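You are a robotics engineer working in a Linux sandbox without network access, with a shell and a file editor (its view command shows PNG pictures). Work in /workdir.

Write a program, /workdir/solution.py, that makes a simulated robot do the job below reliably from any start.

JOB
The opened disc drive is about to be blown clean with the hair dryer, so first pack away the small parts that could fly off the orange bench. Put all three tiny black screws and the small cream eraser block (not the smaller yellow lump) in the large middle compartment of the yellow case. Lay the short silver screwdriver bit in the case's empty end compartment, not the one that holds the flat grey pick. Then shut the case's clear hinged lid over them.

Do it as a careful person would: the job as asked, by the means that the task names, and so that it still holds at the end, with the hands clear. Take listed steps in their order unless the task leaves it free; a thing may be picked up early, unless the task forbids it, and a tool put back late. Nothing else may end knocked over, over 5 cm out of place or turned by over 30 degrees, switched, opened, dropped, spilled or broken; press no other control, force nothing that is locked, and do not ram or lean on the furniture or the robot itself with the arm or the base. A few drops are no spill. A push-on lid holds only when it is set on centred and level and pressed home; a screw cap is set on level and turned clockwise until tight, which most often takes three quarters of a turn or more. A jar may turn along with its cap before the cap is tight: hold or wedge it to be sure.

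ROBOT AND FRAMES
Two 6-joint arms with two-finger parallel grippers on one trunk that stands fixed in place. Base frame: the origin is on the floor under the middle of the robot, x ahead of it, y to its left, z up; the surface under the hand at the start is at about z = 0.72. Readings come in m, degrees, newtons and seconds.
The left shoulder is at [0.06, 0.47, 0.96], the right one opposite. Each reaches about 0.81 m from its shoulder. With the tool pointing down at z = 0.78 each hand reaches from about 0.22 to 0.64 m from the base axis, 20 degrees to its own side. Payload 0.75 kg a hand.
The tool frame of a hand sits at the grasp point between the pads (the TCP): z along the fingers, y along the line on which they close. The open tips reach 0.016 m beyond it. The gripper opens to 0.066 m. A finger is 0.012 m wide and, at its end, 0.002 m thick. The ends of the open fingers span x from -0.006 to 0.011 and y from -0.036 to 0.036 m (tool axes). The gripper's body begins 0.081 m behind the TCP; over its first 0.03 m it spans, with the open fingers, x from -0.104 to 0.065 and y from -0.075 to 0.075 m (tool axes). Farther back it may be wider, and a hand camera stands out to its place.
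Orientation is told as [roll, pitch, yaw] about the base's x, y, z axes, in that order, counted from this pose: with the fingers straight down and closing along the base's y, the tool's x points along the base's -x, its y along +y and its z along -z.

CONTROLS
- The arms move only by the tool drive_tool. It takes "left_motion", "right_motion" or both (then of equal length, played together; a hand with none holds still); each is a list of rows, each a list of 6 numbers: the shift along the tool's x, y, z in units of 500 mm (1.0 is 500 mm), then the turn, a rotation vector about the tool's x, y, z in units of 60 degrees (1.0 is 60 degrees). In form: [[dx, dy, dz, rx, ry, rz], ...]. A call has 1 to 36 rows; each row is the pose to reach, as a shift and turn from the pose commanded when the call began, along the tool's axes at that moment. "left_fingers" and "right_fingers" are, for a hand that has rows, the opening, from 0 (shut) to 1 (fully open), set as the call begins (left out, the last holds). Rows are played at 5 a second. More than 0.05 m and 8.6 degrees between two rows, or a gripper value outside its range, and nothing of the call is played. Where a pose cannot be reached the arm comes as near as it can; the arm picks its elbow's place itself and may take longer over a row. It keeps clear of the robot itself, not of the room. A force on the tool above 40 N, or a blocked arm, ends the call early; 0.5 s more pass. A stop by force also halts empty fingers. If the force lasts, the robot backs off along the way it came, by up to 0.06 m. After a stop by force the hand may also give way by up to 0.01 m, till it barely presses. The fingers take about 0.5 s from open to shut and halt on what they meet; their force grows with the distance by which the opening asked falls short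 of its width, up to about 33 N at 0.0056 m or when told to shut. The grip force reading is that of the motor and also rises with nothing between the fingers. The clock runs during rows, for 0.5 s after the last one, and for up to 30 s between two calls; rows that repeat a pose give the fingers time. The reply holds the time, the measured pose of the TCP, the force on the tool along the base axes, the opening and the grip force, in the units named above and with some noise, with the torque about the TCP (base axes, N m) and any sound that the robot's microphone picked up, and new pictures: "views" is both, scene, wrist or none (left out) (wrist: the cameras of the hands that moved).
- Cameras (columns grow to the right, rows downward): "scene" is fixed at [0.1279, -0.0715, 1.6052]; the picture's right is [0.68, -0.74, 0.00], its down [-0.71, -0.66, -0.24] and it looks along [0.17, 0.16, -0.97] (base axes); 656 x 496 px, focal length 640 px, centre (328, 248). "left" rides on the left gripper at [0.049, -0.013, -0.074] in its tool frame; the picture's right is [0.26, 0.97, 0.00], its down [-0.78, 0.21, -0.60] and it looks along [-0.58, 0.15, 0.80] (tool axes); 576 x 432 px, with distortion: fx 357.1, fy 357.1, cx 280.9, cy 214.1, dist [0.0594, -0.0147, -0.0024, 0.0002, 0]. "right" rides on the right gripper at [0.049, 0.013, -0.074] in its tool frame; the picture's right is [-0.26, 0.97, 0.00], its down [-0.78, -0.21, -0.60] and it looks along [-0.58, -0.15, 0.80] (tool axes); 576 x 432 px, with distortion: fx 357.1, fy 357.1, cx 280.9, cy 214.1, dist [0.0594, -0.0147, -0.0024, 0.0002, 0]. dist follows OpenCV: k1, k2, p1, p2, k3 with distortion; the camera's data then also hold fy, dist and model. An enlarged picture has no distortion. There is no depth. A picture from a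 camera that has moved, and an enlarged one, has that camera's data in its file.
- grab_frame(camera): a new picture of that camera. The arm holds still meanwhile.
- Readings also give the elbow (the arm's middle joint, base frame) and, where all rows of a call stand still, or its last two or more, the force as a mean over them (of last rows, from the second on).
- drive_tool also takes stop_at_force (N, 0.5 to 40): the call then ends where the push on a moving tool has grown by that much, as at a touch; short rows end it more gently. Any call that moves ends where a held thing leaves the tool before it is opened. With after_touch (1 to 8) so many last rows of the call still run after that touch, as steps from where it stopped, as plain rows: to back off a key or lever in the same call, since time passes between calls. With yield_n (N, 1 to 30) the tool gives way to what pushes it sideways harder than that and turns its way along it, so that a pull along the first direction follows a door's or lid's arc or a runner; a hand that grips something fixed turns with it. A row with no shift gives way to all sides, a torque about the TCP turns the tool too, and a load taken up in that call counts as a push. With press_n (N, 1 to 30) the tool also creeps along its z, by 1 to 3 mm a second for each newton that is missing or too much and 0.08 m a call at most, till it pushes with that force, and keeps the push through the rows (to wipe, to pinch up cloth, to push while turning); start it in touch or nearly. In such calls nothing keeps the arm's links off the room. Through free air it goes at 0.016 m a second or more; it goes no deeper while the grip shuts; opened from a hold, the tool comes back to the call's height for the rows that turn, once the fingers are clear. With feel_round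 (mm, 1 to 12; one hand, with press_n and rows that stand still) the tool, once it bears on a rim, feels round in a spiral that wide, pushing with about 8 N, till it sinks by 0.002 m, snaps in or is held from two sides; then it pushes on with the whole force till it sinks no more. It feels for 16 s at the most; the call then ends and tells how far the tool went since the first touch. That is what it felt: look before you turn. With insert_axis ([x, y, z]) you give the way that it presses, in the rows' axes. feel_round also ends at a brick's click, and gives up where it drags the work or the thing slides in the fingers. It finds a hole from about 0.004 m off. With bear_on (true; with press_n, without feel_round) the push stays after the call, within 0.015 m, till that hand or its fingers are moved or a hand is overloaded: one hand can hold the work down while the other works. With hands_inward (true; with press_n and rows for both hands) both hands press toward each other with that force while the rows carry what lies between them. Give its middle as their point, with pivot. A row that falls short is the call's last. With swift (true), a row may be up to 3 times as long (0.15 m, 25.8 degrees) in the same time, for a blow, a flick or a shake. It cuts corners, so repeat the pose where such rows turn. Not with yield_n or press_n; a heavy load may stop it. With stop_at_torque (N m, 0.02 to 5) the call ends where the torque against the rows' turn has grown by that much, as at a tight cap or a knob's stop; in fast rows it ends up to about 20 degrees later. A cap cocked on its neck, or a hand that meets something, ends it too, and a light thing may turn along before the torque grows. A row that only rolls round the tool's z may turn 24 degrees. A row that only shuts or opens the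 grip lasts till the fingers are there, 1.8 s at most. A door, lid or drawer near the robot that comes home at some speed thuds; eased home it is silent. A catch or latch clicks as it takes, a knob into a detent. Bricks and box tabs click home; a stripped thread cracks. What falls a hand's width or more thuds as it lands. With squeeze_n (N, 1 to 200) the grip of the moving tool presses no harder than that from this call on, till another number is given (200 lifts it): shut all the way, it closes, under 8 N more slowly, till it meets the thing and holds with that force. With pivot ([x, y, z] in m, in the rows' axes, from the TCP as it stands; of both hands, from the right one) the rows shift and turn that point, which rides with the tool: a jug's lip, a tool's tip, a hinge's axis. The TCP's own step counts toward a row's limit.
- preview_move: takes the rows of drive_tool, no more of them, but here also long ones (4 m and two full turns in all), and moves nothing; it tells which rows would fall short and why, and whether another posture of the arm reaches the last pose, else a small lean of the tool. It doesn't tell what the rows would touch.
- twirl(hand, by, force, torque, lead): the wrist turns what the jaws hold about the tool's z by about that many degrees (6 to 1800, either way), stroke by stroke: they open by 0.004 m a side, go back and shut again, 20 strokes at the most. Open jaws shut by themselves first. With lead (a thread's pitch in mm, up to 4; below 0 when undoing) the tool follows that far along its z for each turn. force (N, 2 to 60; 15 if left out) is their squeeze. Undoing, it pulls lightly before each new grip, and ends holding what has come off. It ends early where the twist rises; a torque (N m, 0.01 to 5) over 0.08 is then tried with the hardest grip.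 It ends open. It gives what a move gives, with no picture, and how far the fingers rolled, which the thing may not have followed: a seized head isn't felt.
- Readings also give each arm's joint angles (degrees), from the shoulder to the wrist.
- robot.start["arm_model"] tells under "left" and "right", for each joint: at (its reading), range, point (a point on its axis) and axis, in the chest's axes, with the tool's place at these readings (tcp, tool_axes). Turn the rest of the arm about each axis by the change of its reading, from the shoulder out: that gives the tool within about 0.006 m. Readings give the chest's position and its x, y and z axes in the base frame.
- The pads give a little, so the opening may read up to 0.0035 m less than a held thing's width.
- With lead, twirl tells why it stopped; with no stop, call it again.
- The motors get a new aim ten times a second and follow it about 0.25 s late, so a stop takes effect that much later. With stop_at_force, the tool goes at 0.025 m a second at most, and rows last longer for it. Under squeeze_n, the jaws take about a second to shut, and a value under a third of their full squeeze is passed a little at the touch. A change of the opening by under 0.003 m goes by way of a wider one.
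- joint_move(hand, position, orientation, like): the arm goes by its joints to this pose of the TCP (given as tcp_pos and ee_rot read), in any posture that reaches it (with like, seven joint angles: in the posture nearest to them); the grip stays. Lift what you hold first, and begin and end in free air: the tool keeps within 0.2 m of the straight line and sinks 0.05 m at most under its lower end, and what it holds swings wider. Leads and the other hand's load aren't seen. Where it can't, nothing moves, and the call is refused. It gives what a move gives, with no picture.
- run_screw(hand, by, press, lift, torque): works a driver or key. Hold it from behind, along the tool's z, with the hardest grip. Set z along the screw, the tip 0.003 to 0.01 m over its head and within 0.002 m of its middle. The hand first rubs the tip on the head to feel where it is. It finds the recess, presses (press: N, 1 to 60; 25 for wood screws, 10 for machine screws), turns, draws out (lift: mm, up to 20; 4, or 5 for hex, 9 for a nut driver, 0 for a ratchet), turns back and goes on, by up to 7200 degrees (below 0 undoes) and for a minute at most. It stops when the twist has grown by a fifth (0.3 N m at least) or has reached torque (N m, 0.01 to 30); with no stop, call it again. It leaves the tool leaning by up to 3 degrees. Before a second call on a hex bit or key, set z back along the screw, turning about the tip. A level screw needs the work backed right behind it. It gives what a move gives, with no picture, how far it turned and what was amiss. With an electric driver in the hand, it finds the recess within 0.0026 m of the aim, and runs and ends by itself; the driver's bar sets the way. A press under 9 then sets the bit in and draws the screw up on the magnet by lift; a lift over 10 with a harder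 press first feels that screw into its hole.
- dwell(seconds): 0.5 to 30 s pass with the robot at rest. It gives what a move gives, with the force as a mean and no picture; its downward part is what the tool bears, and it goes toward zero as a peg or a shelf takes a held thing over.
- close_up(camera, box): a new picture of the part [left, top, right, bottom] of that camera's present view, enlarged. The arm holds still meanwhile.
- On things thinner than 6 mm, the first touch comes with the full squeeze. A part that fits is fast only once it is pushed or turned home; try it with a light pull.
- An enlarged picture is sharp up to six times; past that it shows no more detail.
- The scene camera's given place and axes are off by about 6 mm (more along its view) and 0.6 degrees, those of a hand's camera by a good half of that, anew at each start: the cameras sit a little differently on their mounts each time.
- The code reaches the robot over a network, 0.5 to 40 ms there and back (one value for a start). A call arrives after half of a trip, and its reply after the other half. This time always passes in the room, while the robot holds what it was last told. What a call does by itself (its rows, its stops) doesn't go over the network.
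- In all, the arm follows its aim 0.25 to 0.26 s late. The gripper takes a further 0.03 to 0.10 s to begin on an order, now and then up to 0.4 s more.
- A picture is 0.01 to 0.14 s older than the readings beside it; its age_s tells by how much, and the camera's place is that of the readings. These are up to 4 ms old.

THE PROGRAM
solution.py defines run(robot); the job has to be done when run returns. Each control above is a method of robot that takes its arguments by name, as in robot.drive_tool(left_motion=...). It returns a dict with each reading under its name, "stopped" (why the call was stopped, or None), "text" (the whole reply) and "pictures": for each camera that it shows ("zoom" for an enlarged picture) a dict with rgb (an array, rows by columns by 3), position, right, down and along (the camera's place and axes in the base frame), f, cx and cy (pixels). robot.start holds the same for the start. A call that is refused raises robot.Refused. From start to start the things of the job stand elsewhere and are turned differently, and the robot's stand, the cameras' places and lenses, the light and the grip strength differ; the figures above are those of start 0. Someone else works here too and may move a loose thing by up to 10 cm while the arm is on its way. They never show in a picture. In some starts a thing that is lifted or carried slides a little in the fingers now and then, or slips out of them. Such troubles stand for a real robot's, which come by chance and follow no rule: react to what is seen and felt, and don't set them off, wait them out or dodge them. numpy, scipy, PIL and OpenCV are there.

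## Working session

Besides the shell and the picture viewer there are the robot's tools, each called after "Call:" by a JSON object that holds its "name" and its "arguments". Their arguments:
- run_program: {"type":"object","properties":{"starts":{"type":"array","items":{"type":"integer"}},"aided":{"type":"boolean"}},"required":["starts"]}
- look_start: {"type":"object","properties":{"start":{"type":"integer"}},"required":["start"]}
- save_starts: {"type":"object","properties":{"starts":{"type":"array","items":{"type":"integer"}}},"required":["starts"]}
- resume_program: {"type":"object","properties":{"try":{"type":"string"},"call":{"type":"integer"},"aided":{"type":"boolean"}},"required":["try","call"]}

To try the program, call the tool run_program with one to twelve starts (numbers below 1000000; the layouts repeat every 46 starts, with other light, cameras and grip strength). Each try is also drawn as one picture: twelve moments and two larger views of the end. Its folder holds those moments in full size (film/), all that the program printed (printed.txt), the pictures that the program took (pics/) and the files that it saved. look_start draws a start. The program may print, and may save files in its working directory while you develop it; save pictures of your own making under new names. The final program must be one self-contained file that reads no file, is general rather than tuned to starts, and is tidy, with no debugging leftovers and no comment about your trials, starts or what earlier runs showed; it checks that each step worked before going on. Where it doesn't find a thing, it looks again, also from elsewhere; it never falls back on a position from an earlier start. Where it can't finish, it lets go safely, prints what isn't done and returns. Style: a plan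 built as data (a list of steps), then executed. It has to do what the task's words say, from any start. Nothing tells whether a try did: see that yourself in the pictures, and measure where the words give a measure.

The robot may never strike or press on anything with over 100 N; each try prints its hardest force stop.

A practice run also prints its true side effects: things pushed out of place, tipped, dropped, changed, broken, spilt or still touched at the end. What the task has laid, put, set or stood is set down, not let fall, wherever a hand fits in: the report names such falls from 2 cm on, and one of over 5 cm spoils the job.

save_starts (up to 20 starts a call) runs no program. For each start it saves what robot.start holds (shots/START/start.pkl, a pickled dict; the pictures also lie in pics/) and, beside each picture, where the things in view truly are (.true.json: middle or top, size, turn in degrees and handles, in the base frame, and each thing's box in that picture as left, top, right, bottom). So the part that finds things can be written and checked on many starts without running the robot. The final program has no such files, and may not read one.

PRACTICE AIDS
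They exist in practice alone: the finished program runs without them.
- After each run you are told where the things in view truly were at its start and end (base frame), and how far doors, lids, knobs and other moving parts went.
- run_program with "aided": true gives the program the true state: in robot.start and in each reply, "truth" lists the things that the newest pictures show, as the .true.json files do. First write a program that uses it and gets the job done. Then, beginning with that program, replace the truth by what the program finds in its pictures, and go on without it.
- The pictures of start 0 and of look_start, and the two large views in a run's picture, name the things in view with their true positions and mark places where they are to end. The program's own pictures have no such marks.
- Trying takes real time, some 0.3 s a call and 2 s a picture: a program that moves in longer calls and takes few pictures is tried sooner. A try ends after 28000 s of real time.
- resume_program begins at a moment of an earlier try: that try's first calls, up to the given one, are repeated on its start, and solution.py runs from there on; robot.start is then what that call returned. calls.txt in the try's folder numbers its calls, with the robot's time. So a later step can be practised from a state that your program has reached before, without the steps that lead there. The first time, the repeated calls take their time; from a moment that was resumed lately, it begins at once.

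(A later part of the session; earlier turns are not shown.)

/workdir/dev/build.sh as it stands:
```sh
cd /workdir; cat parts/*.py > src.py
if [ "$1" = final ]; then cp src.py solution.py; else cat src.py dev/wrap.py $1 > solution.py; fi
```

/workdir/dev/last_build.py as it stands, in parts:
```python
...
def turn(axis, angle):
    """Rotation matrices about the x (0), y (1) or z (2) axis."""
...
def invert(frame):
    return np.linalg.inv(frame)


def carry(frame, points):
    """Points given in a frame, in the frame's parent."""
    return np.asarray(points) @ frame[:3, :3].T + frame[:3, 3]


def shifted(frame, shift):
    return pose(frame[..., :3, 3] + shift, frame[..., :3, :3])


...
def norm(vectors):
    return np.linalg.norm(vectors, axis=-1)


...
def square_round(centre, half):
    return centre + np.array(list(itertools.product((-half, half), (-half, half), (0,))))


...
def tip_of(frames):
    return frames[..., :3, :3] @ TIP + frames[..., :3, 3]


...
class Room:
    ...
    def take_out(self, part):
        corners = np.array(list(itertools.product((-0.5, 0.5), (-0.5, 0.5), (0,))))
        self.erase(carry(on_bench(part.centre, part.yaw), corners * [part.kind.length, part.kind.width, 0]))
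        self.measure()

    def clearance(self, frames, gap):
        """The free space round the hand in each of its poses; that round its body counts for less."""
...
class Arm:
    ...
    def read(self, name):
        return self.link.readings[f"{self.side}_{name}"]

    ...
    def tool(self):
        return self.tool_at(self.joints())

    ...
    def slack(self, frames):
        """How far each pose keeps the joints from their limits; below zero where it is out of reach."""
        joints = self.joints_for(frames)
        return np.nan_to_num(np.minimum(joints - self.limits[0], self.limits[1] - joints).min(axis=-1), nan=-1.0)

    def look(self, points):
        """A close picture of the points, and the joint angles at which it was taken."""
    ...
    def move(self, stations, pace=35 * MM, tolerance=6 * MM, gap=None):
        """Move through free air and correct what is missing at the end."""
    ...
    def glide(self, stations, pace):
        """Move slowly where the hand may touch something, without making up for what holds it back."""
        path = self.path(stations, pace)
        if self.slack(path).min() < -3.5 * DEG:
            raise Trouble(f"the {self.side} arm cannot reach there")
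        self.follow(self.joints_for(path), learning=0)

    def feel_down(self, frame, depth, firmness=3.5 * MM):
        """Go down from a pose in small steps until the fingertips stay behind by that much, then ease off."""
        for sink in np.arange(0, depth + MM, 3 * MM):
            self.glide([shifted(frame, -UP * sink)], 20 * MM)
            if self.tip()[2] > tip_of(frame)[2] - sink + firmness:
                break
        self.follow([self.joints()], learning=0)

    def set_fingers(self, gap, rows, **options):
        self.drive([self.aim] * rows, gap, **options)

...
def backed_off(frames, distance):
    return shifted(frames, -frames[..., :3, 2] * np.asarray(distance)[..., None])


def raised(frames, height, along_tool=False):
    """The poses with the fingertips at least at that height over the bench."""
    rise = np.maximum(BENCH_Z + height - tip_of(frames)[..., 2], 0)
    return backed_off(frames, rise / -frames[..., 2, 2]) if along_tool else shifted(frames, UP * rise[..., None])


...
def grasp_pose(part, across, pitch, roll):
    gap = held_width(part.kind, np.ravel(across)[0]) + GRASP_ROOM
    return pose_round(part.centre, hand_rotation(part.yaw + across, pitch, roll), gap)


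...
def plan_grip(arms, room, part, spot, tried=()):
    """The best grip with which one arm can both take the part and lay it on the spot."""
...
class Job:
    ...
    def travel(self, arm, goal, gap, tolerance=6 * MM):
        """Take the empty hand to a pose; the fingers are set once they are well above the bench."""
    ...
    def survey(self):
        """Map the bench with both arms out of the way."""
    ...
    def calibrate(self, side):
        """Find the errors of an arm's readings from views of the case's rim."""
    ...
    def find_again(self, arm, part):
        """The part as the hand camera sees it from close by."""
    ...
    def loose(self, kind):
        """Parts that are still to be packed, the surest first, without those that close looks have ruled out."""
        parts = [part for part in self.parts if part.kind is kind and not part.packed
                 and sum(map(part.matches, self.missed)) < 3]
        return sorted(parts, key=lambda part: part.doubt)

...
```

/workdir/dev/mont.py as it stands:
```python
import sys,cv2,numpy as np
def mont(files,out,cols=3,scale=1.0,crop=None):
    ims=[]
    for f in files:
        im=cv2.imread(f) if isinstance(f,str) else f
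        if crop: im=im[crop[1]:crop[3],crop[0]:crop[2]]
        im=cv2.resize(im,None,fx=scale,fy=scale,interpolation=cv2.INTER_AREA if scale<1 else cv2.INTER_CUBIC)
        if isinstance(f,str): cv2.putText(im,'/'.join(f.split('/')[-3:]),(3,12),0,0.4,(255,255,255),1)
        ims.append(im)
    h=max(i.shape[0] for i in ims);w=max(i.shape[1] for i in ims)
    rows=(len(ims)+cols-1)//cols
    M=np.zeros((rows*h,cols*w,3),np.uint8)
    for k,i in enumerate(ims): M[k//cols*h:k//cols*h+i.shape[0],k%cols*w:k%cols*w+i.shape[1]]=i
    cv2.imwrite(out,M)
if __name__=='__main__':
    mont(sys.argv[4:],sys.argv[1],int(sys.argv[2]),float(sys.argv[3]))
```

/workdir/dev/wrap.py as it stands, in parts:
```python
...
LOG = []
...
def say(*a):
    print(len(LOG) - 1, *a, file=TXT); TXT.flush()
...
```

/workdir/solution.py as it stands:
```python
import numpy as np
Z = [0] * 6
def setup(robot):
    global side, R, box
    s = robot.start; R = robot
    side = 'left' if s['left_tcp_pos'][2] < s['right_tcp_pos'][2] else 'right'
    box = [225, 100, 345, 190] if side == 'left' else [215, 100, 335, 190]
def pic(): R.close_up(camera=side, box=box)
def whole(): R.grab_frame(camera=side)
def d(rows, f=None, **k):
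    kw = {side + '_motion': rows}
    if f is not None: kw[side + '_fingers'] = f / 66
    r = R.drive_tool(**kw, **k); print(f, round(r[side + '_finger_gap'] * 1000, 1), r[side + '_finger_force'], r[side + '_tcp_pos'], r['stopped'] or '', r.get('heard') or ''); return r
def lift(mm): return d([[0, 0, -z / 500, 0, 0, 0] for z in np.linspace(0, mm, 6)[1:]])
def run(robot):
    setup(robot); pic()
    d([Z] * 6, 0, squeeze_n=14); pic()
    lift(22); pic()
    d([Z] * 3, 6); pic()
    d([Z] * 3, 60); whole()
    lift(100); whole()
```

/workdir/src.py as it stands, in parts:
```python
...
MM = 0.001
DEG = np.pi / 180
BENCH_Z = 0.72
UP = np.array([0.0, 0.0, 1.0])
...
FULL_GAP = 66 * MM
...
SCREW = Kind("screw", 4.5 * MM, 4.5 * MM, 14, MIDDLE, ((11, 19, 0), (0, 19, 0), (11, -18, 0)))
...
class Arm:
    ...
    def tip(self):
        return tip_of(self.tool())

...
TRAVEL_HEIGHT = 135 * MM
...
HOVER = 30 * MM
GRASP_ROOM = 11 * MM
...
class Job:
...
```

View /workdir/view/a.png

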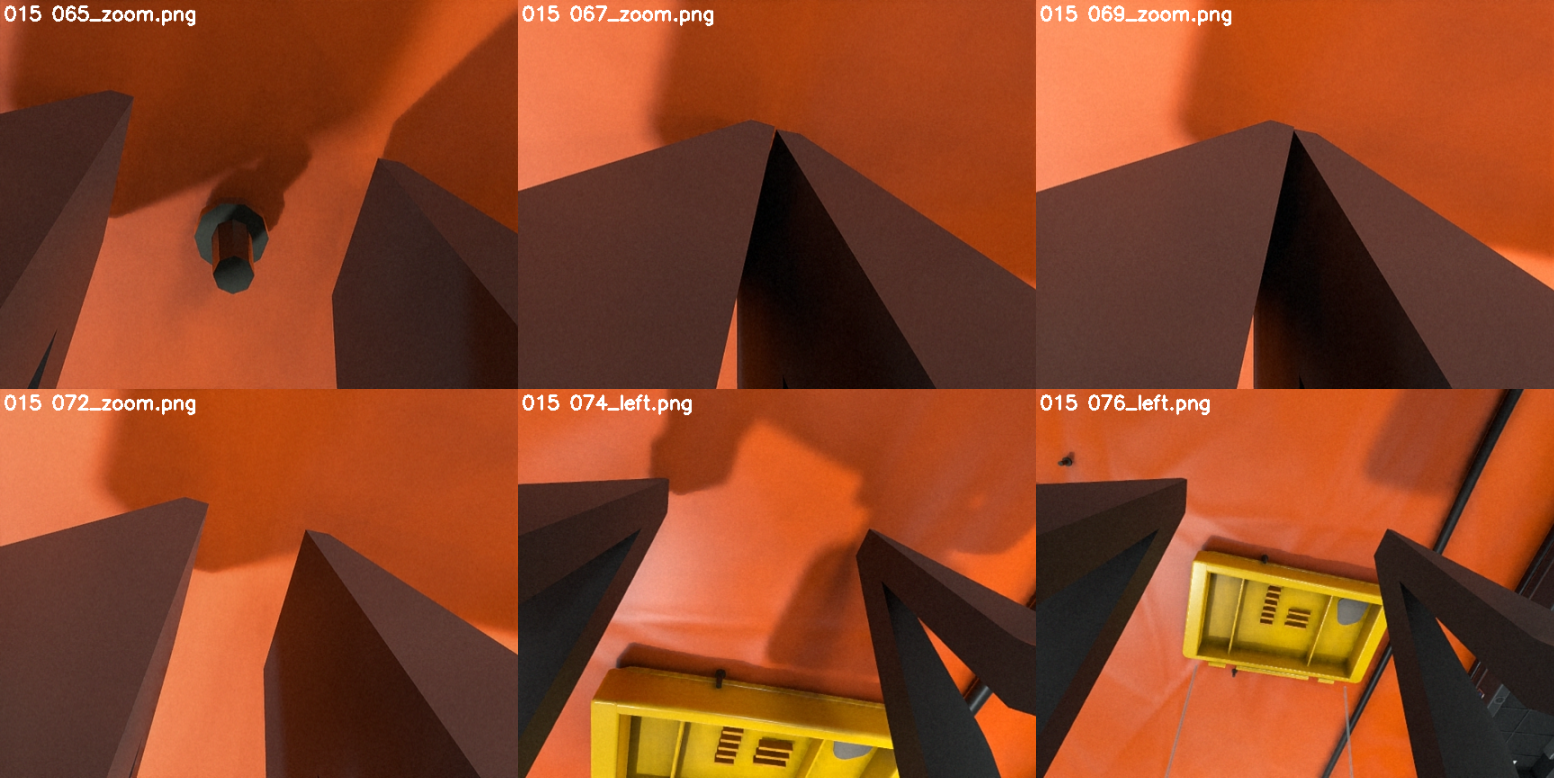

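```bash
cd /workdir && cat > dev/g1.py <<'E'

def trial(robot):
    job = Job(robot); job.survey(); job.calibrate('left'); job.calibrate('right')
    rng = np.random.default_rng(int(abs(job.room.case[0, 3]) * 1e5))
    WAYS = dict(A=[(0, 14)], B=[(.8, 12)], C=[(0, 5)], D=[(.8, 5)], E=[(7, 5), (3.9, 5), (.8, 5)])
    part = None
    for n, way in enumerate('DECDEBDECDEBDECDEBDECDEBDECBDECBDECBAAAA'):
        try:
            if part is None:
                if n: job.survey()
                best = []
                for p in job.loose(SCREW):
                    job.room.take_out(p)
                    with suppress(Trouble): best.append((plan_grip(job.arms.values(), job.room, p, SCREW.spots[0]), p))
                if not best: break
                grip, part = min(best, key=lambda b: b[0].cost); arm = grip.arm; yaw0 = part.yaw + grip.across
            pitch = rng.choice([-20, -10, 0, 5, 10, 20]) * DEG; dx = rng.uniform(-2, 2) * MM
            part.yaw = yaw0; gap = SCREW.width + GRASP_ROOM
            grasp = grasp_pose(part, 0, pitch, 0)
            if arm.tip()[2] > BENCH_Z + 60 * MM: job.travel(arm, backed_off(grasp, HOVER), gap, 3 * MM)
            else: arm.move([backed_off(grasp, HOVER)], 10 * MM, 3 * MM, gap)
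            part = job.find_again(arm, part); part.yaw = yaw0
            grasp = grasp_pose(part, 0, pitch, 0); grasp = shifted(grasp, -dx * turn(2, yaw0)[:, 0])
            arm.move([backed_off(grasp, 13 * MM)], 6 * MM, 2 * MM)
            arm.move([shifted(grasp, UP * 4 * MM)], 3 * MM, 1.5 * MM)
            arm.feel_down(grasp, 6 * MM)
            arm.look(square_round(arm.tip(), 5 * MM)); k = len(LOG) - 1
            at = carry(invert(arm.tool()), part.centre * [1, 1, 0] + UP * (BENCH_Z + MM)) / MM
            z = arm.tip()[2]
            res = []
            for g, f in WAYS[way]:
                arm.set_fingers(g * MM, 6 if g < 1 else 2, squeeze_n=f); res.append((round(arm.read('finger_gap') / MM, 1), arm.read('finger_force')))
            with suppress(Trouble): arm.move([shifted(grasp, UP * 15 * MM)], 6 * MM, 4 * MM)
            res.append((round(arm.read('finger_gap') / MM, 1), arm.read('finger_force')))
            say('TRY', k, way, 'pitch', round(pitch / DEG), 'at', at.round(1), 'z', round((z - BENCH_Z) / MM, 1), res)
            arm.glide([shifted(grasp, UP * (z - tip_of(grasp)[2]))], 10 * MM)
            arm.set_fingers(gap, 3, squeeze_n=200)
            arm.move([backed_off(grasp, HOVER)], 10 * MM, 4 * MM)
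        except Trouble:
            part = None
E
bash dev/build.sh dev/g1.py
```

```text
(no output)
```

Call:
{"name": "run_program", "arguments": {"starts": [49,47]}}

```text
start 49: the program ran to its end; ended at 532 s after 530 calls; force stops 0; side effects: screw was dropped, not set down; picture: runs/016_start49/film.png
truly, at the start (base frame, m): laptop screw middle [0.373, 0.136, 0.723], turned 147.0 degrees; screw case middle well top [0.457, 0.073, 0.723], turned -45.0 degrees; laptop screw middle [0.308, 0.031, 0.723], turned 179.0 degrees; laptop screw middle [0.484, 0.014, 0.723], turned 162.0 degrees; eraser middle [0.298, 0.185, 0.723], turned -64.0 degrees; driver bit middle [0.322, 0.015, 0.723], turned -136.0 degrees; screw case near well top [0.428, 0.044, 0.723], turned -45.0 degrees; clear case lid middle [0.499, 0.038, 0.774], turned to 110.0 degrees (shut 0.0, open 180.0); laser sled middle [0.565, 0.403, 0.76], slid to 0.0 (shut 0.0, open 0.016); drive spindle middle [0.602, 0.395, 0.76], turned to -0.0 degrees (shut 0.0, open 360.0); disc tray middle [0.593, 0.409, 0.756], slid to 0.0 (shut 0.0, open 0.095); screw case middle [0.46, 0.078, 0.729], turned -45.0 degrees; disc drive middle [0.603, 0.393, 0.758], turned -56.0 degrees; near memory clip middle [0.604, 0.268, 0.748], turned to 0.0 degrees (shut 0.0, open 4.0); memory module middle [0.623, 0.298, 0.746], turned -40.0 degrees; zero knob middle [0.351, 0.504, 0.755], turned to -0.0 degrees (shut -90.0, open 90.0)
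truly, at the end (base frame, m): screw case middle well top [0.457, 0.073, 0.723], turned -45.0 degrees; eraser middle [0.298, 0.185, 0.723], turned -64.0 degrees; driver bit middle [0.322, 0.015, 0.723], turned -136.0 degrees; screw case near well top [0.428, 0.044, 0.723], turned -45.0 degrees; clear case lid middle [0.499, 0.038, 0.774], turned to 110.0 degrees (shut 0.0, open 180.0); test lead middle [0.27, 0.447, 0.73]; zero knob middle [0.351, 0.504, 0.755], turned to -0.0 degrees (shut -90.0, open 90.0); network plug middle [0.245, 0.466, 0.724], turned -92.0 degrees; test lead middle [0.313, 0.545, 0.748]; multimeter middle [0.34, 0.541, 0.737], turned -57.0 degrees; white usb lead middle [0.192, 0.587, 0.734]; white network cable middle [0.187, 0.587, 0.736]; usb plug middle [0.19, 0.603, 0.731], turned 133.0 degrees; jack socket middle [0.413, 0.603, 0.726], turned -75.0 degrees; phone charger middle [0.166, 0.63, 0.731], turned 133.0 degrees; charger cable middle [0.157, 0.623, 0.726]
truly, parts that move: clear case lid turns from 0 (shut) to 180 (open) degrees: 110 at the start, 110 to 110 on the way, 110 at the end; laser sled slides from 0 (shut) to 16 (open) mm: 0 at the start, 0 to 0 on the way, 0 at the end; drive spindle turns from 0 (shut) to 360 (open) degrees: -0 at the start, -0 to -0 on the way, -0 at the end; disc tray slides from 0 (shut) to 95 (open) mm: 0 at the start, 0 to 0 on the way, 0 at the end; near memory clip turns from 0 (shut) to 4 (open) degrees: 0 at the start, 0 to 0 on the way, 0 at the end; zero knob turns from -90 (shut) to 90 (open) degrees: -0 at the start, -0 to -0 on the way, -0 at the end; range dial turns from 0 (shut) to 330 (open) degrees: -0 at the start, -0 to -0 on the way, -0 at the end; black laptop lid turns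 from 0 (shut) to 125 (open) degrees: -0 at the start, -0 to -0 on the way, -0 at the end

start 47: the program ran to its end; ended at 227 s after 222 calls; force stops 0; side effects: screw on the floor; screw case lid is still touched; picture: runs/016_start47/film.png
truly, at the start (base frame, m): screw case middle well top [0.475, -0.072, 0.723], turned -90.0 degrees; laptop screw middle [0.474, -0.009, 0.723], turned 175.0 degrees; eraser middle [0.549, 0.126, 0.723], turned -89.0 degrees; driver bit middle [0.369, -0.043, 0.723], turned -61.0 degrees; screw case near well top [0.433, -0.072, 0.723], turned -90.0 degrees; clear case lid middle [0.48, -0.126, 0.774], turned to 110.0 degrees (shut 0.0, open 180.0); screw case middle [0.48, -0.07, 0.729], turned -90.0 degrees; prying pick middle [0.524, -0.055, 0.724], turned -90.0 degrees; test lead middle [0.607, 0.325, 0.73]; red meter plug middle [0.651, 0.316, 0.758], turned -102.0 degrees; network plug middle [0.603, 0.356, 0.724], turned -137.0 degrees; near memory clip middle [0.717, -0.038, 0.748], turned to 0.0 degrees (shut 0.0, open 4.0); hair dryer cord middle [0.593, -0.253, 0.726]; zero knob middle [0.704, 0.308, 0.755], turned to -0.0 degrees (shut -90.0, open 90.0); range dial middle [0.687, 0.352, 0.756], turned to -0.0 degrees (shut 0.0, open 330.0); memory module middle [0.751, -0.03, 0.746], turned -85.0 degrees
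truly, at the end (base frame, m): screw case middle well top [0.475, -0.071, 0.723], turned -90.0 degrees; laptop screw middle [0.474, -0.009, 0.723], turned 175.0 degrees; eraser middle [0.549, 0.126, 0.723], turned -89.0 degrees; driver bit middle [0.369, -0.043, 0.723], turned -61.0 degrees; screw case near well top [0.433, -0.071, 0.723], turned -90.0 degrees; clear case lid middle [0.48, -0.123, 0.775], turned to 106.1 degrees (shut 0.0, open 180.0); screw case middle [0.48, -0.07, 0.729], turned -90.0 degrees; prying pick middle [0.524, -0.055, 0.724], turned -90.0 degrees; hair dryer cord middle [0.593, -0.253, 0.726]; near memory clip middle [0.717, -0.038, 0.748], turned to 0.0 degrees (shut 0.0, open 4.0); opened laptop middle [0.746, -0.019, 0.74], turned -85.0 degrees; memory module middle [0.751, -0.03, 0.746], turned -85.0 degrees; black laptop lid middle [0.745, -0.019, 0.723], turned to -0.0 degrees (shut 0.0, open 125.0); far memory clip middle [0.786, -0.032, 0.748], turned to 0.0 degrees (shut 0.0, open 4.0); network plug middle [0.603, 0.356, 0.724], turned -137.0 degrees; disc drive middle [0.805, 0.051, 0.758], turned -101.0 degrees
truly, parts that move: clear case lid turns from 0 (shut) to 180 (open) degrees: 110 at the start, 106.1 to 110 on the way, 106.1 at the end; near memory clip turns from 0 (shut) to 4 (open) degrees: 0 at the start, 0 to 0 on the way, 0 at the end; zero knob turns from -90 (shut) to 90 (open) degrees: -0 at the start, -0 to -0 on the way, -0 at the end; range dial turns from 0 (shut) to 330 (open) degrees: -0 at the start, -0 to -0 on the way, -0 at the end; black laptop lid turns from 0 (shut) to 125 (open) degrees: -0 at the start, -0 to -0 on the way, -0 at the end; far memory clip turns from 0 (shut) to 4 (open) degrees: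 0 at the start, 0 to 0 on the way, 0 at the end; laser sled slides from 0 (shut) to 16 (open) mm: 0 at the start, 0 to 0 on the way, 0 at the end; drive spindle turns from 0 (shut) to 360 (open) degrees: -0 at the start, -0 to -0 on the way, -0 at the end
```

```bash
cd /workdir; for r in runs/016*; do echo $r; grep -E "TRY|TROUBLE|Trace|Error" $r/dev.txt | cut -d' ' -f2- | cut -c1-130; done
```

```text
runs/016_start47
TROUBLE the right hand has no free way
TROUBLE the right hand has no free way
TROUBLE the right hand has no free way
TROUBLE the right hand has no free way
TROUBLE the right hand has no free way
TROUBLE the right hand has no free way
TROUBLE the right hand has no free way
TROUBLE the right hand has no free way
TROUBLE the right hand has no free way
TROUBLE the right hand has no free way
TROUBLE the right hand has no free way
TROUBLE the right hand has no free way
TROUBLE the right hand has no free way
TROUBLE the right hand has no free way
TROUBLE the right hand has no free way
TROUBLE the right hand has no free way
TRY 212 E pitch 20 at [-0.2 -0.7 15.6] z 1.7 [(6.7, 1.3), (4.0, 0.4), (0.0, 15.8), (0.0, 16.4)]
TROUBLE the screw is not where it was seen
TROUBLE the right hand has no free way
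TROUBLE the right hand has no free way
TROUBLE the right hand has no free way
TROUBLE the right hand has no free way
TROUBLE the right hand has no free way
TROUBLE the right hand has no free way
TROUBLE the right hand has no free way
TROUBLE the right hand has no free way
TROUBLE the right hand has no free way
TROUBLE the right hand has no free way
TROUBLE the right hand has no free way
TROUBLE the right hand has no free way
TROUBLE the right hand has no free way
TROUBLE the right hand has no free way
TROUBLE the right hand has no free way
TROUBLE the right hand has no free way
TROUBLE the right hand has no free way
TROUBLE the right hand has no free way
TROUBLE the right hand has no free way
TROUBLE the right hand has no free way
TROUBLE the right hand has no free way
TROUBLE the right hand has no free way
runs/016_start49
TRY 52 D pitch 5 at [ 2.4 -0.3 16.4] z 1.5 [(3.6, 7.5), (3.6, 7.6)]
TRY 67 E pitch 10 at [ 2.9 -0.2 17.3] z 2.3 [(6.4, 0.1), (4.8, 0.1), (1.6, 6.6), (1.6, 7.6)]
TRY 84 C pitch -10 at [ 7.1 -0.3 16.2] z 2.0 [(12.8, 3.2), (0.0, 18.8)]
TROUBLE the left arm stopped: stopped in row 4 (left hand): the held thing left the tool; the commanded pose is now the measured o
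TRY 99 D pitch 20 at [ 1.6 -1.3 17.8] z 3.2 [(0.8, 23.6), (0.0, 13.2)]
TRY 112 E pitch 10 at [ 1.6 -0.3 17. ] z 2.2 [(5.6, 0.1), (4.0, 2.2), (3.6, 7.4), (3.6, 7.3)]
TRY 127 B pitch 10 at [ 0.7  0.3 16.6] z 2.0 [(3.6, 14.3), (3.6, 14.3)]
TRY 140 D pitch 5 at [ 0.5 -0.  16.4] z 1.7 [(3.6, 4.5), (3.6, 5.0)]
TRY 153 E pitch 0 at [ 4.2 -0.2 16.1] z 1.1 [(6.4, 0.1), (4.8, 0.1), (3.6, 6.9), (3.6, 6.7)]
TRY 168 C pitch 10 at [ 0.8 -0.4 16.7] z 2.1 [(3.6, 4.1), (3.6, 4.0)]
TRY 182 D pitch 20 at [-0.4  0.2 17.2] z 3.2 [(0.0, 12.7), (0.0, 13.2)]
TROUBLE the screw is not where it was seen
TROUBLE no arm can take the screw where it lies
TRY 211 B pitch 10 at [ 1.9 -0.5 17.4] z 2.5 [(1.2, 13.8), (1.2, 14.5)]
TRY 225 D pitch -10 at [ 3.3  0.1 17.3] z 2.3 [(0.8, 32.9), (0.8, 33.1)]
TRY 238 E pitch 0 at [ 1.6 -0.5 16.5] z 1.5 [(6.8, 0.0), (4.0, 1.0), (3.6, 7.4), (3.6, 6.6)]
TRY 254 C pitch 5 at [ 3.  -0.  17.1] z 2.1 [(0.8, 32.6), (0.8, 33.4)]
TRY 268 D pitch -10 at [ 2.7  0.4 17.4] z 2.3 [(0.0, 17.8), (0.0, 17.5)]
TROUBLE the screw is not where it was seen
TROUBLE no arm can take the screw where it lies
TROUBLE the right hand has no free way
TROUBLE the right hand has no free way
TROUBLE no arm can take the screw where it lies
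TROUBLE no arm can take the screw where it lies
TROUBLE the right hand has no free way
TROUBLE no arm can take the screw where it lies
TROUBLE the right hand has no free way
TROUBLE the right hand has no free way
TROUBLE no arm can take the screw where it lies
TROUBLE the right hand has no free way
TROUBLE the right hand has no free way
TROUBLE the right hand has no free way
TROUBLE the right hand has no free way
TROUBLE the right hand has no free way
TROUBLE the right hand has no free way
TROUBLE no arm can take the screw where it lies
TROUBLE the right hand has no free way
TROUBLE the right hand has no free way
TROUBLE the right hand has no free way
TROUBLE the right hand has no free way
TROUBLE no arm can take the screw where it lies
TROUBLE no arm can take the screw where it lies
TROUBLE the right hand has no free way
TROUBLE the right hand has no free way
TROUBLE the right hand has no free way
TROUBLE the right hand has no free way
TROUBLE the right hand has no free way
TROUBLE no arm can take the screw where it lies
TROUBLE the right hand has no free way
TROUBLE the right hand has no free way
TROUBLE the right hand has no free way
```

```bash
cd /workdir && RAW=1 python3 dev/show.py '016*' 4 0.68 trial
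```

```text
16
```

View /workdir/view/a.png

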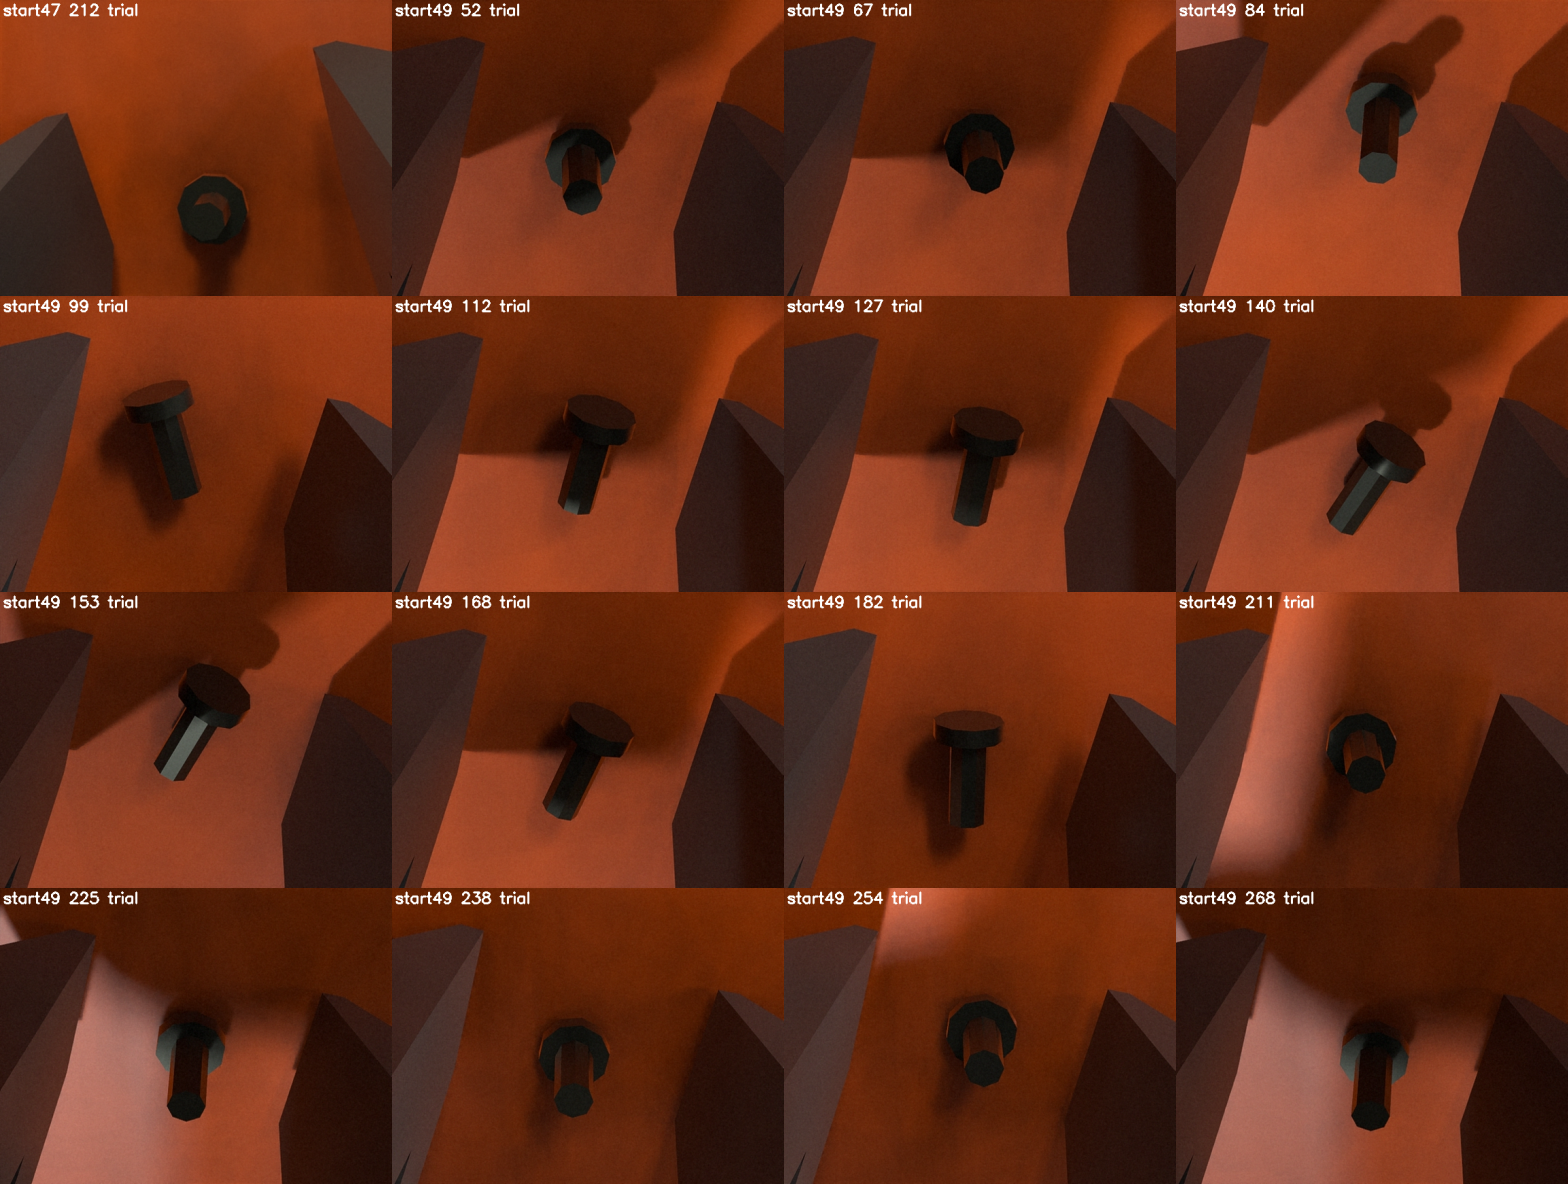

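```bash
cd /workdir && cat > dev/g2.py <<'E'

def trial(robot):
    job = Job(robot); job.survey()
    arm = job.arms['left']; out = []
    for g in (3.5, 3, 2.5, 2, 1.7, 1.4, 1.1, .8, 2, 1.7, 1.4, 1.1):
        arm.set_fingers(15 * MM, 1); arm.set_fingers(g * MM, 3); out.append((g, round(arm.read('finger_gap') / MM, 1), arm.read('finger_force')))
    say('TRY empty', out); arm.set_fingers(FULL_GAP, 2)
    job.calibrate('left'); job.calibrate('right')
    rng = np.random.default_rng(int(abs(job.room.case[0, 3]) * 1e5))
    WAYS = dict(A=[(0, 14)], C=[(0, 5)], F=[(1.4, 200)], G=[(1.4, 5)])
    part = None; gap = SCREW.width + GRASP_ROOM; used = []
    for n, way in enumerate('ACFG' * 8):
        try:
            if part is None:
                if n: job.survey()
                best = []
                for p in job.loose(SCREW):
                    job.room.take_out(p)
                    with suppress(Trouble): best.append((plan_grip(job.arms.values(), job.room, p, SCREW.spots[0]), p))
                if not best: break
                grip, part = min(best, key=lambda b: b[0].cost + 30 * sum(norm(b[1].centre - u) < 15 * MM for u in used)); arm = grip.arm; yaw0 = part.yaw + grip.across
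            part.yaw = yaw0
            for _ in range(30):
                pitch = rng.choice([-30, -20, -10, 0, 10, 20]) * DEG; roll = rng.choice([-10, 0, 0, 0, 10]) * DEG
                grasp = grasp_pose(part, 0, pitch, roll); st = np.array([grasp, backed_off(grasp, HOVER), raised(grasp, TRAVEL_HEIGHT, True)])
                if arm.slack(st).min() > 3 * DEG and job.room.clearance(st, gap).min() > 5 * MM: break
            else: pitch, roll = grip.pitch, grip.roll; grasp = grasp_pose(part, 0, pitch, roll)
            if arm.tip()[2] > BENCH_Z + 60 * MM: job.travel(arm, backed_off(grasp, HOVER), gap, 3 * MM)
            else: arm.move([backed_off(grasp, HOVER)], 10 * MM, 3 * MM, gap)
            part = job.find_again(arm, part); part.yaw = yaw0
            grasp = grasp_pose(part, 0, pitch, roll)
            grasp = shifted(grasp, (part.centre - tip_of(grasp)) * [.7, .7, 0])
            arm.move([backed_off(grasp, 13 * MM)], 6 * MM, 2 * MM)
            arm.move([shifted(grasp, UP * 4 * MM)], 3 * MM, 1.5 * MM)
            arm.feel_down(grasp, 6 * MM, 2.5 * MM)
            floor = BENCH_Z + arm.tip()[2] - tip_of(grasp)[2]
            grasp = shifted(grasp, UP * max(floor + rng.uniform(2.8, 4) * MM - tip_of(grasp)[2], floor - BENCH_Z + MM))
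            k0 = len(LOG); arm.move([grasp], 3 * MM, .8 * MM)
            arm.look(square_round(arm.tip(), 5 * MM)); k = len(LOG) - 1
            at = carry(invert(arm.tool()), part.centre) / MM
            res = []
            for g, f in WAYS[way]:
                arm.set_fingers(g * MM, 6, squeeze_n=f); res.append((round(arm.read('finger_gap') / MM, 1), arm.read('finger_force')))
            z = arm.tip()[2]; at2 = carry(invert(arm.tool()), part.centre) / MM; here = arm.tool()
            with suppress(Trouble): arm.move([shifted(grasp, UP * 10 * MM)], 6 * MM, 4 * MM)
            res.append((round(arm.read('finger_gap') / MM, 1), arm.read('finger_force')))
            say('TRY', k, way, 'lean', round(pitch / DEG), round(roll / DEG), 'n', k - k0, 'at', at[:2].round(1), at2[:2].round(1), 'h', round((z - floor) / MM, 1), 'fl', round((floor - BENCH_Z) / MM, 1), res)
            arm.glide([shifted(here, -UP * .5 * MM)], 10 * MM)
            arm.set_fingers(gap, 3, squeeze_n=200)
            arm.move([backed_off(grasp, HOVER)], 10 * MM, 4 * MM)
            if res[0][0] > 2.6 or res[1][0] < .3: used.append(part.centre); part = None
        except Trouble:
            if part is not None: used.append(part.centre)
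            part = None
E
bash dev/build.sh dev/g2.py
```

```text
(no output)
```

Call:
{"name": "run_program", "arguments": {"starts": [0,2], "aided": true}}

```text
start 0: the program ran to its end; ended at 811 s after 647 calls; force stops 1, the hardest at 40 N; side effects: none; picture: runs/017_start0/film.png
truly, at the start (base frame, m): screw case middle well top [0.375, -0.072, 0.723], turned -90.0 degrees; eraser middle [0.305, 0.094, 0.723], turned 152.0 degrees; driver bit middle [0.236, 0.058, 0.723], turned 25.0 degrees; screw case near well top [0.333, -0.072, 0.723], turned -90.0 degrees; clear case lid middle [0.38, -0.126, 0.774], turned to 110.0 degrees (shut 0.0, open 180.0); red meter plug middle [0.551, 0.316, 0.758], turned -102.0 degrees; test lead middle [0.507, 0.325, 0.73]; prying pick middle [0.424, -0.055, 0.724], turned -90.0 degrees; screw case middle [0.38, -0.07, 0.729], turned -90.0 degrees; zero knob middle [0.604, 0.308, 0.755], turned to -0.0 degrees (shut -90.0, open 90.0); hair dryer cord middle [0.493, -0.253, 0.726]; range dial middle [0.587, 0.352, 0.756], turned to -0.0 degrees (shut 0.0, open 330.0); test lead middle [0.607, 0.364, 0.748]; multimeter middle [0.623, 0.343, 0.737], turned -102.0 degrees; laser sled middle [0.685, 0.085, 0.76], slid to 0.0 (shut 0.0, open 0.016); near memory clip middle [0.617, -0.038, 0.748], turned to 0.0 degrees (shut 0.0, open 4.0)
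truly, at the end (base frame, m): screw case middle well top [0.375, -0.072, 0.723], turned -90.0 degrees; laptop screw middle [0.329, 0.262, 0.722], turned -44.0 degrees; eraser middle [0.305, 0.094, 0.723], turned 152.0 degrees; driver bit middle [0.236, 0.058, 0.723], turned 25.0 degrees; screw case near well top [0.333, -0.072, 0.723], turned -90.0 degrees; clear case lid middle [0.38, -0.126, 0.774], turned to 110.0 degrees (shut 0.0, open 180.0); test lead middle [0.507, 0.325, 0.73]; red meter plug middle [0.551, 0.316, 0.758], turned -102.0 degrees; range dial middle [0.587, 0.352, 0.756], turned to -0.0 degrees (shut 0.0, open 330.0); zero knob middle [0.604, 0.308, 0.755], turned to -0.0 degrees (shut -90.0, open 90.0); test lead middle [0.607, 0.364, 0.748]; multimeter middle [0.623, 0.343, 0.737], turned -102.0 degrees; white usb lead middle [0.551, 0.479, 0.734]; white network cable middle [0.548, 0.482, 0.736]; phone plug middle [0.52, 0.517, 0.726], turned 98.0 degrees; prying pick middle [0.424, -0.055, 0.724], turned -90.0 degrees
truly, parts that move: clear case lid turns from 0 (shut) to 180 (open) degrees: 110 at the start, 110 to 110 on the way, 110 at the end; zero knob turns from -90 (shut) to 90 (open) degrees: -0 at the start, -0 to -0 on the way, -0 at the end; range dial turns from 0 (shut) to 330 (open) degrees: -0 at the start, -0 to -0 on the way, -0 at the end; laser sled slides from 0 (shut) to 16 (open) mm: 0 at the start, 0 to 0 on the way, 0 at the end; near memory clip turns from 0 (shut) to 4 (open) degrees: 0 at the start, 0 to 0 on the way, 0 at the end; black laptop lid turns from 0 (shut) to 125 (open) degrees: -0 at the start, -0 to -0 on the way, -0 at the end; far memory clip turns from 0 (shut) to 4 (open) degrees: 0 at the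 start, 0 to 0 on the way, 0 at the end; drive spindle turns from 0 (shut) to 360 (open) degrees: -0 at the start, -0 to -0 on the way, -0 at the end

start 2: the program ran to its end; ended at 760 s after 570 calls; force stops 1, the hardest at 40 N; side effects: none; picture: runs/017_start2/film.png
truly, at the start (base frame, m): screw case middle well top [0.457, 0.002, 0.723], turned -45.0 degrees; laptop screw middle [0.577, -0.089, 0.723], turned -178.0 degrees; eraser middle [0.351, 0.151, 0.723], turned 111.0 degrees; driver bit middle [0.374, 0.019, 0.723], turned 41.0 degrees; screw case near well top [0.428, -0.027, 0.723], turned -45.0 degrees; clear case lid middle [0.499, -0.033, 0.774], turned to 110.0 degrees (shut 0.0, open 180.0); screw case middle [0.46, 0.007, 0.729], turned -45.0 degrees; laser sled middle [0.565, 0.333, 0.76], slid to 0.0 (shut 0.0, open 0.016); near memory clip middle [0.604, 0.198, 0.748], turned to 0.0 degrees (shut 0.0, open 4.0); drive spindle middle [0.602, 0.324, 0.76], turned to -0.0 degrees (shut 0.0, open 360.0); prying pick middle [0.48, 0.048, 0.724], turned -45.0 degrees; disc tray middle [0.593, 0.339, 0.756], slid to 0.0 (shut 0.0, open 0.095); disc drive middle [0.603, 0.323, 0.758], turned -56.0 degrees; memory module middle [0.623, 0.227, 0.746], turned -40.0 degrees; zero knob middle [0.351, 0.433, 0.755], turned to -0.0 degrees (shut -90.0, open 90.0); opened laptop middle [0.612, 0.231, 0.74], turned -40.0 degrees
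truly, at the end (base frame, m): screw case middle well top [0.457, 0.002, 0.723], turned -45.0 degrees; laptop screw middle [0.205, 0.091, 0.723], turned -61.0 degrees; driver bit middle [0.374, 0.019, 0.723], turned 41.0 degrees; screw case near well top [0.428, -0.027, 0.723], turned -45.0 degrees; clear case lid middle [0.499, -0.033, 0.774], turned to 110.0 degrees (shut 0.0, open 180.0); screw case middle [0.46, 0.007, 0.729], turned -45.0 degrees; prying pick middle [0.48, 0.048, 0.724], turned -45.0 degrees; test lead middle [0.27, 0.377, 0.73]; zero knob middle [0.351, 0.433, 0.755], turned to -0.0 degrees (shut -90.0, open 90.0); range dial middle [0.307, 0.452, 0.756], turned to -0.0 degrees (shut 0.0, open 330.0); near memory clip middle [0.604, 0.198, 0.748], turned to 0.0 degrees (shut 0.0, open 4.0); test lead middle [0.313, 0.475, 0.748]; multimeter middle [0.34, 0.471, 0.737], turned -57.0 degrees; black laptop lid middle [0.611, 0.23, 0.723], turned to -0.0 degrees (shut 0.0, open 125.0); laser sled middle [0.565, 0.333, 0.76], slid to 0.0 (shut 0.0, open 0.016); opened laptop middle [0.612, 0.231, 0.74], turned -40.0 degrees
truly, parts that move: clear case lid turns from 0 (shut) to 180 (open) degrees: 110 at the start, 110 to 110 on the way, 110 at the end; laser sled slides from 0 (shut) to 16 (open) mm: 0 at the start, 0 to 0 on the way, 0 at the end; near memory clip turns from 0 (shut) to 4 (open) degrees: 0 at the start, 0 to 0 on the way, 0 at the end; drive spindle turns from 0 (shut) to 360 (open) degrees: -0 at the start, -0 to -0 on the way, -0 at the end; disc tray slides from 0 (shut) to 95 (open) mm: 0 at the start, 0 to 0 on the way, 0 at the end; zero knob turns from -90 (shut) to 90 (open) degrees: -0 at the start, -0 to -0 on the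 way, -0 at the end; range dial turns from 0 (shut) to 330 (open) degrees: -0 at the start, -0 to -0 on the way, -0 at the end; black laptop lid turns from 0 (shut) to 125 (open) degrees: -0 at the start, -0 to -0 on the way, -0 at the end
```

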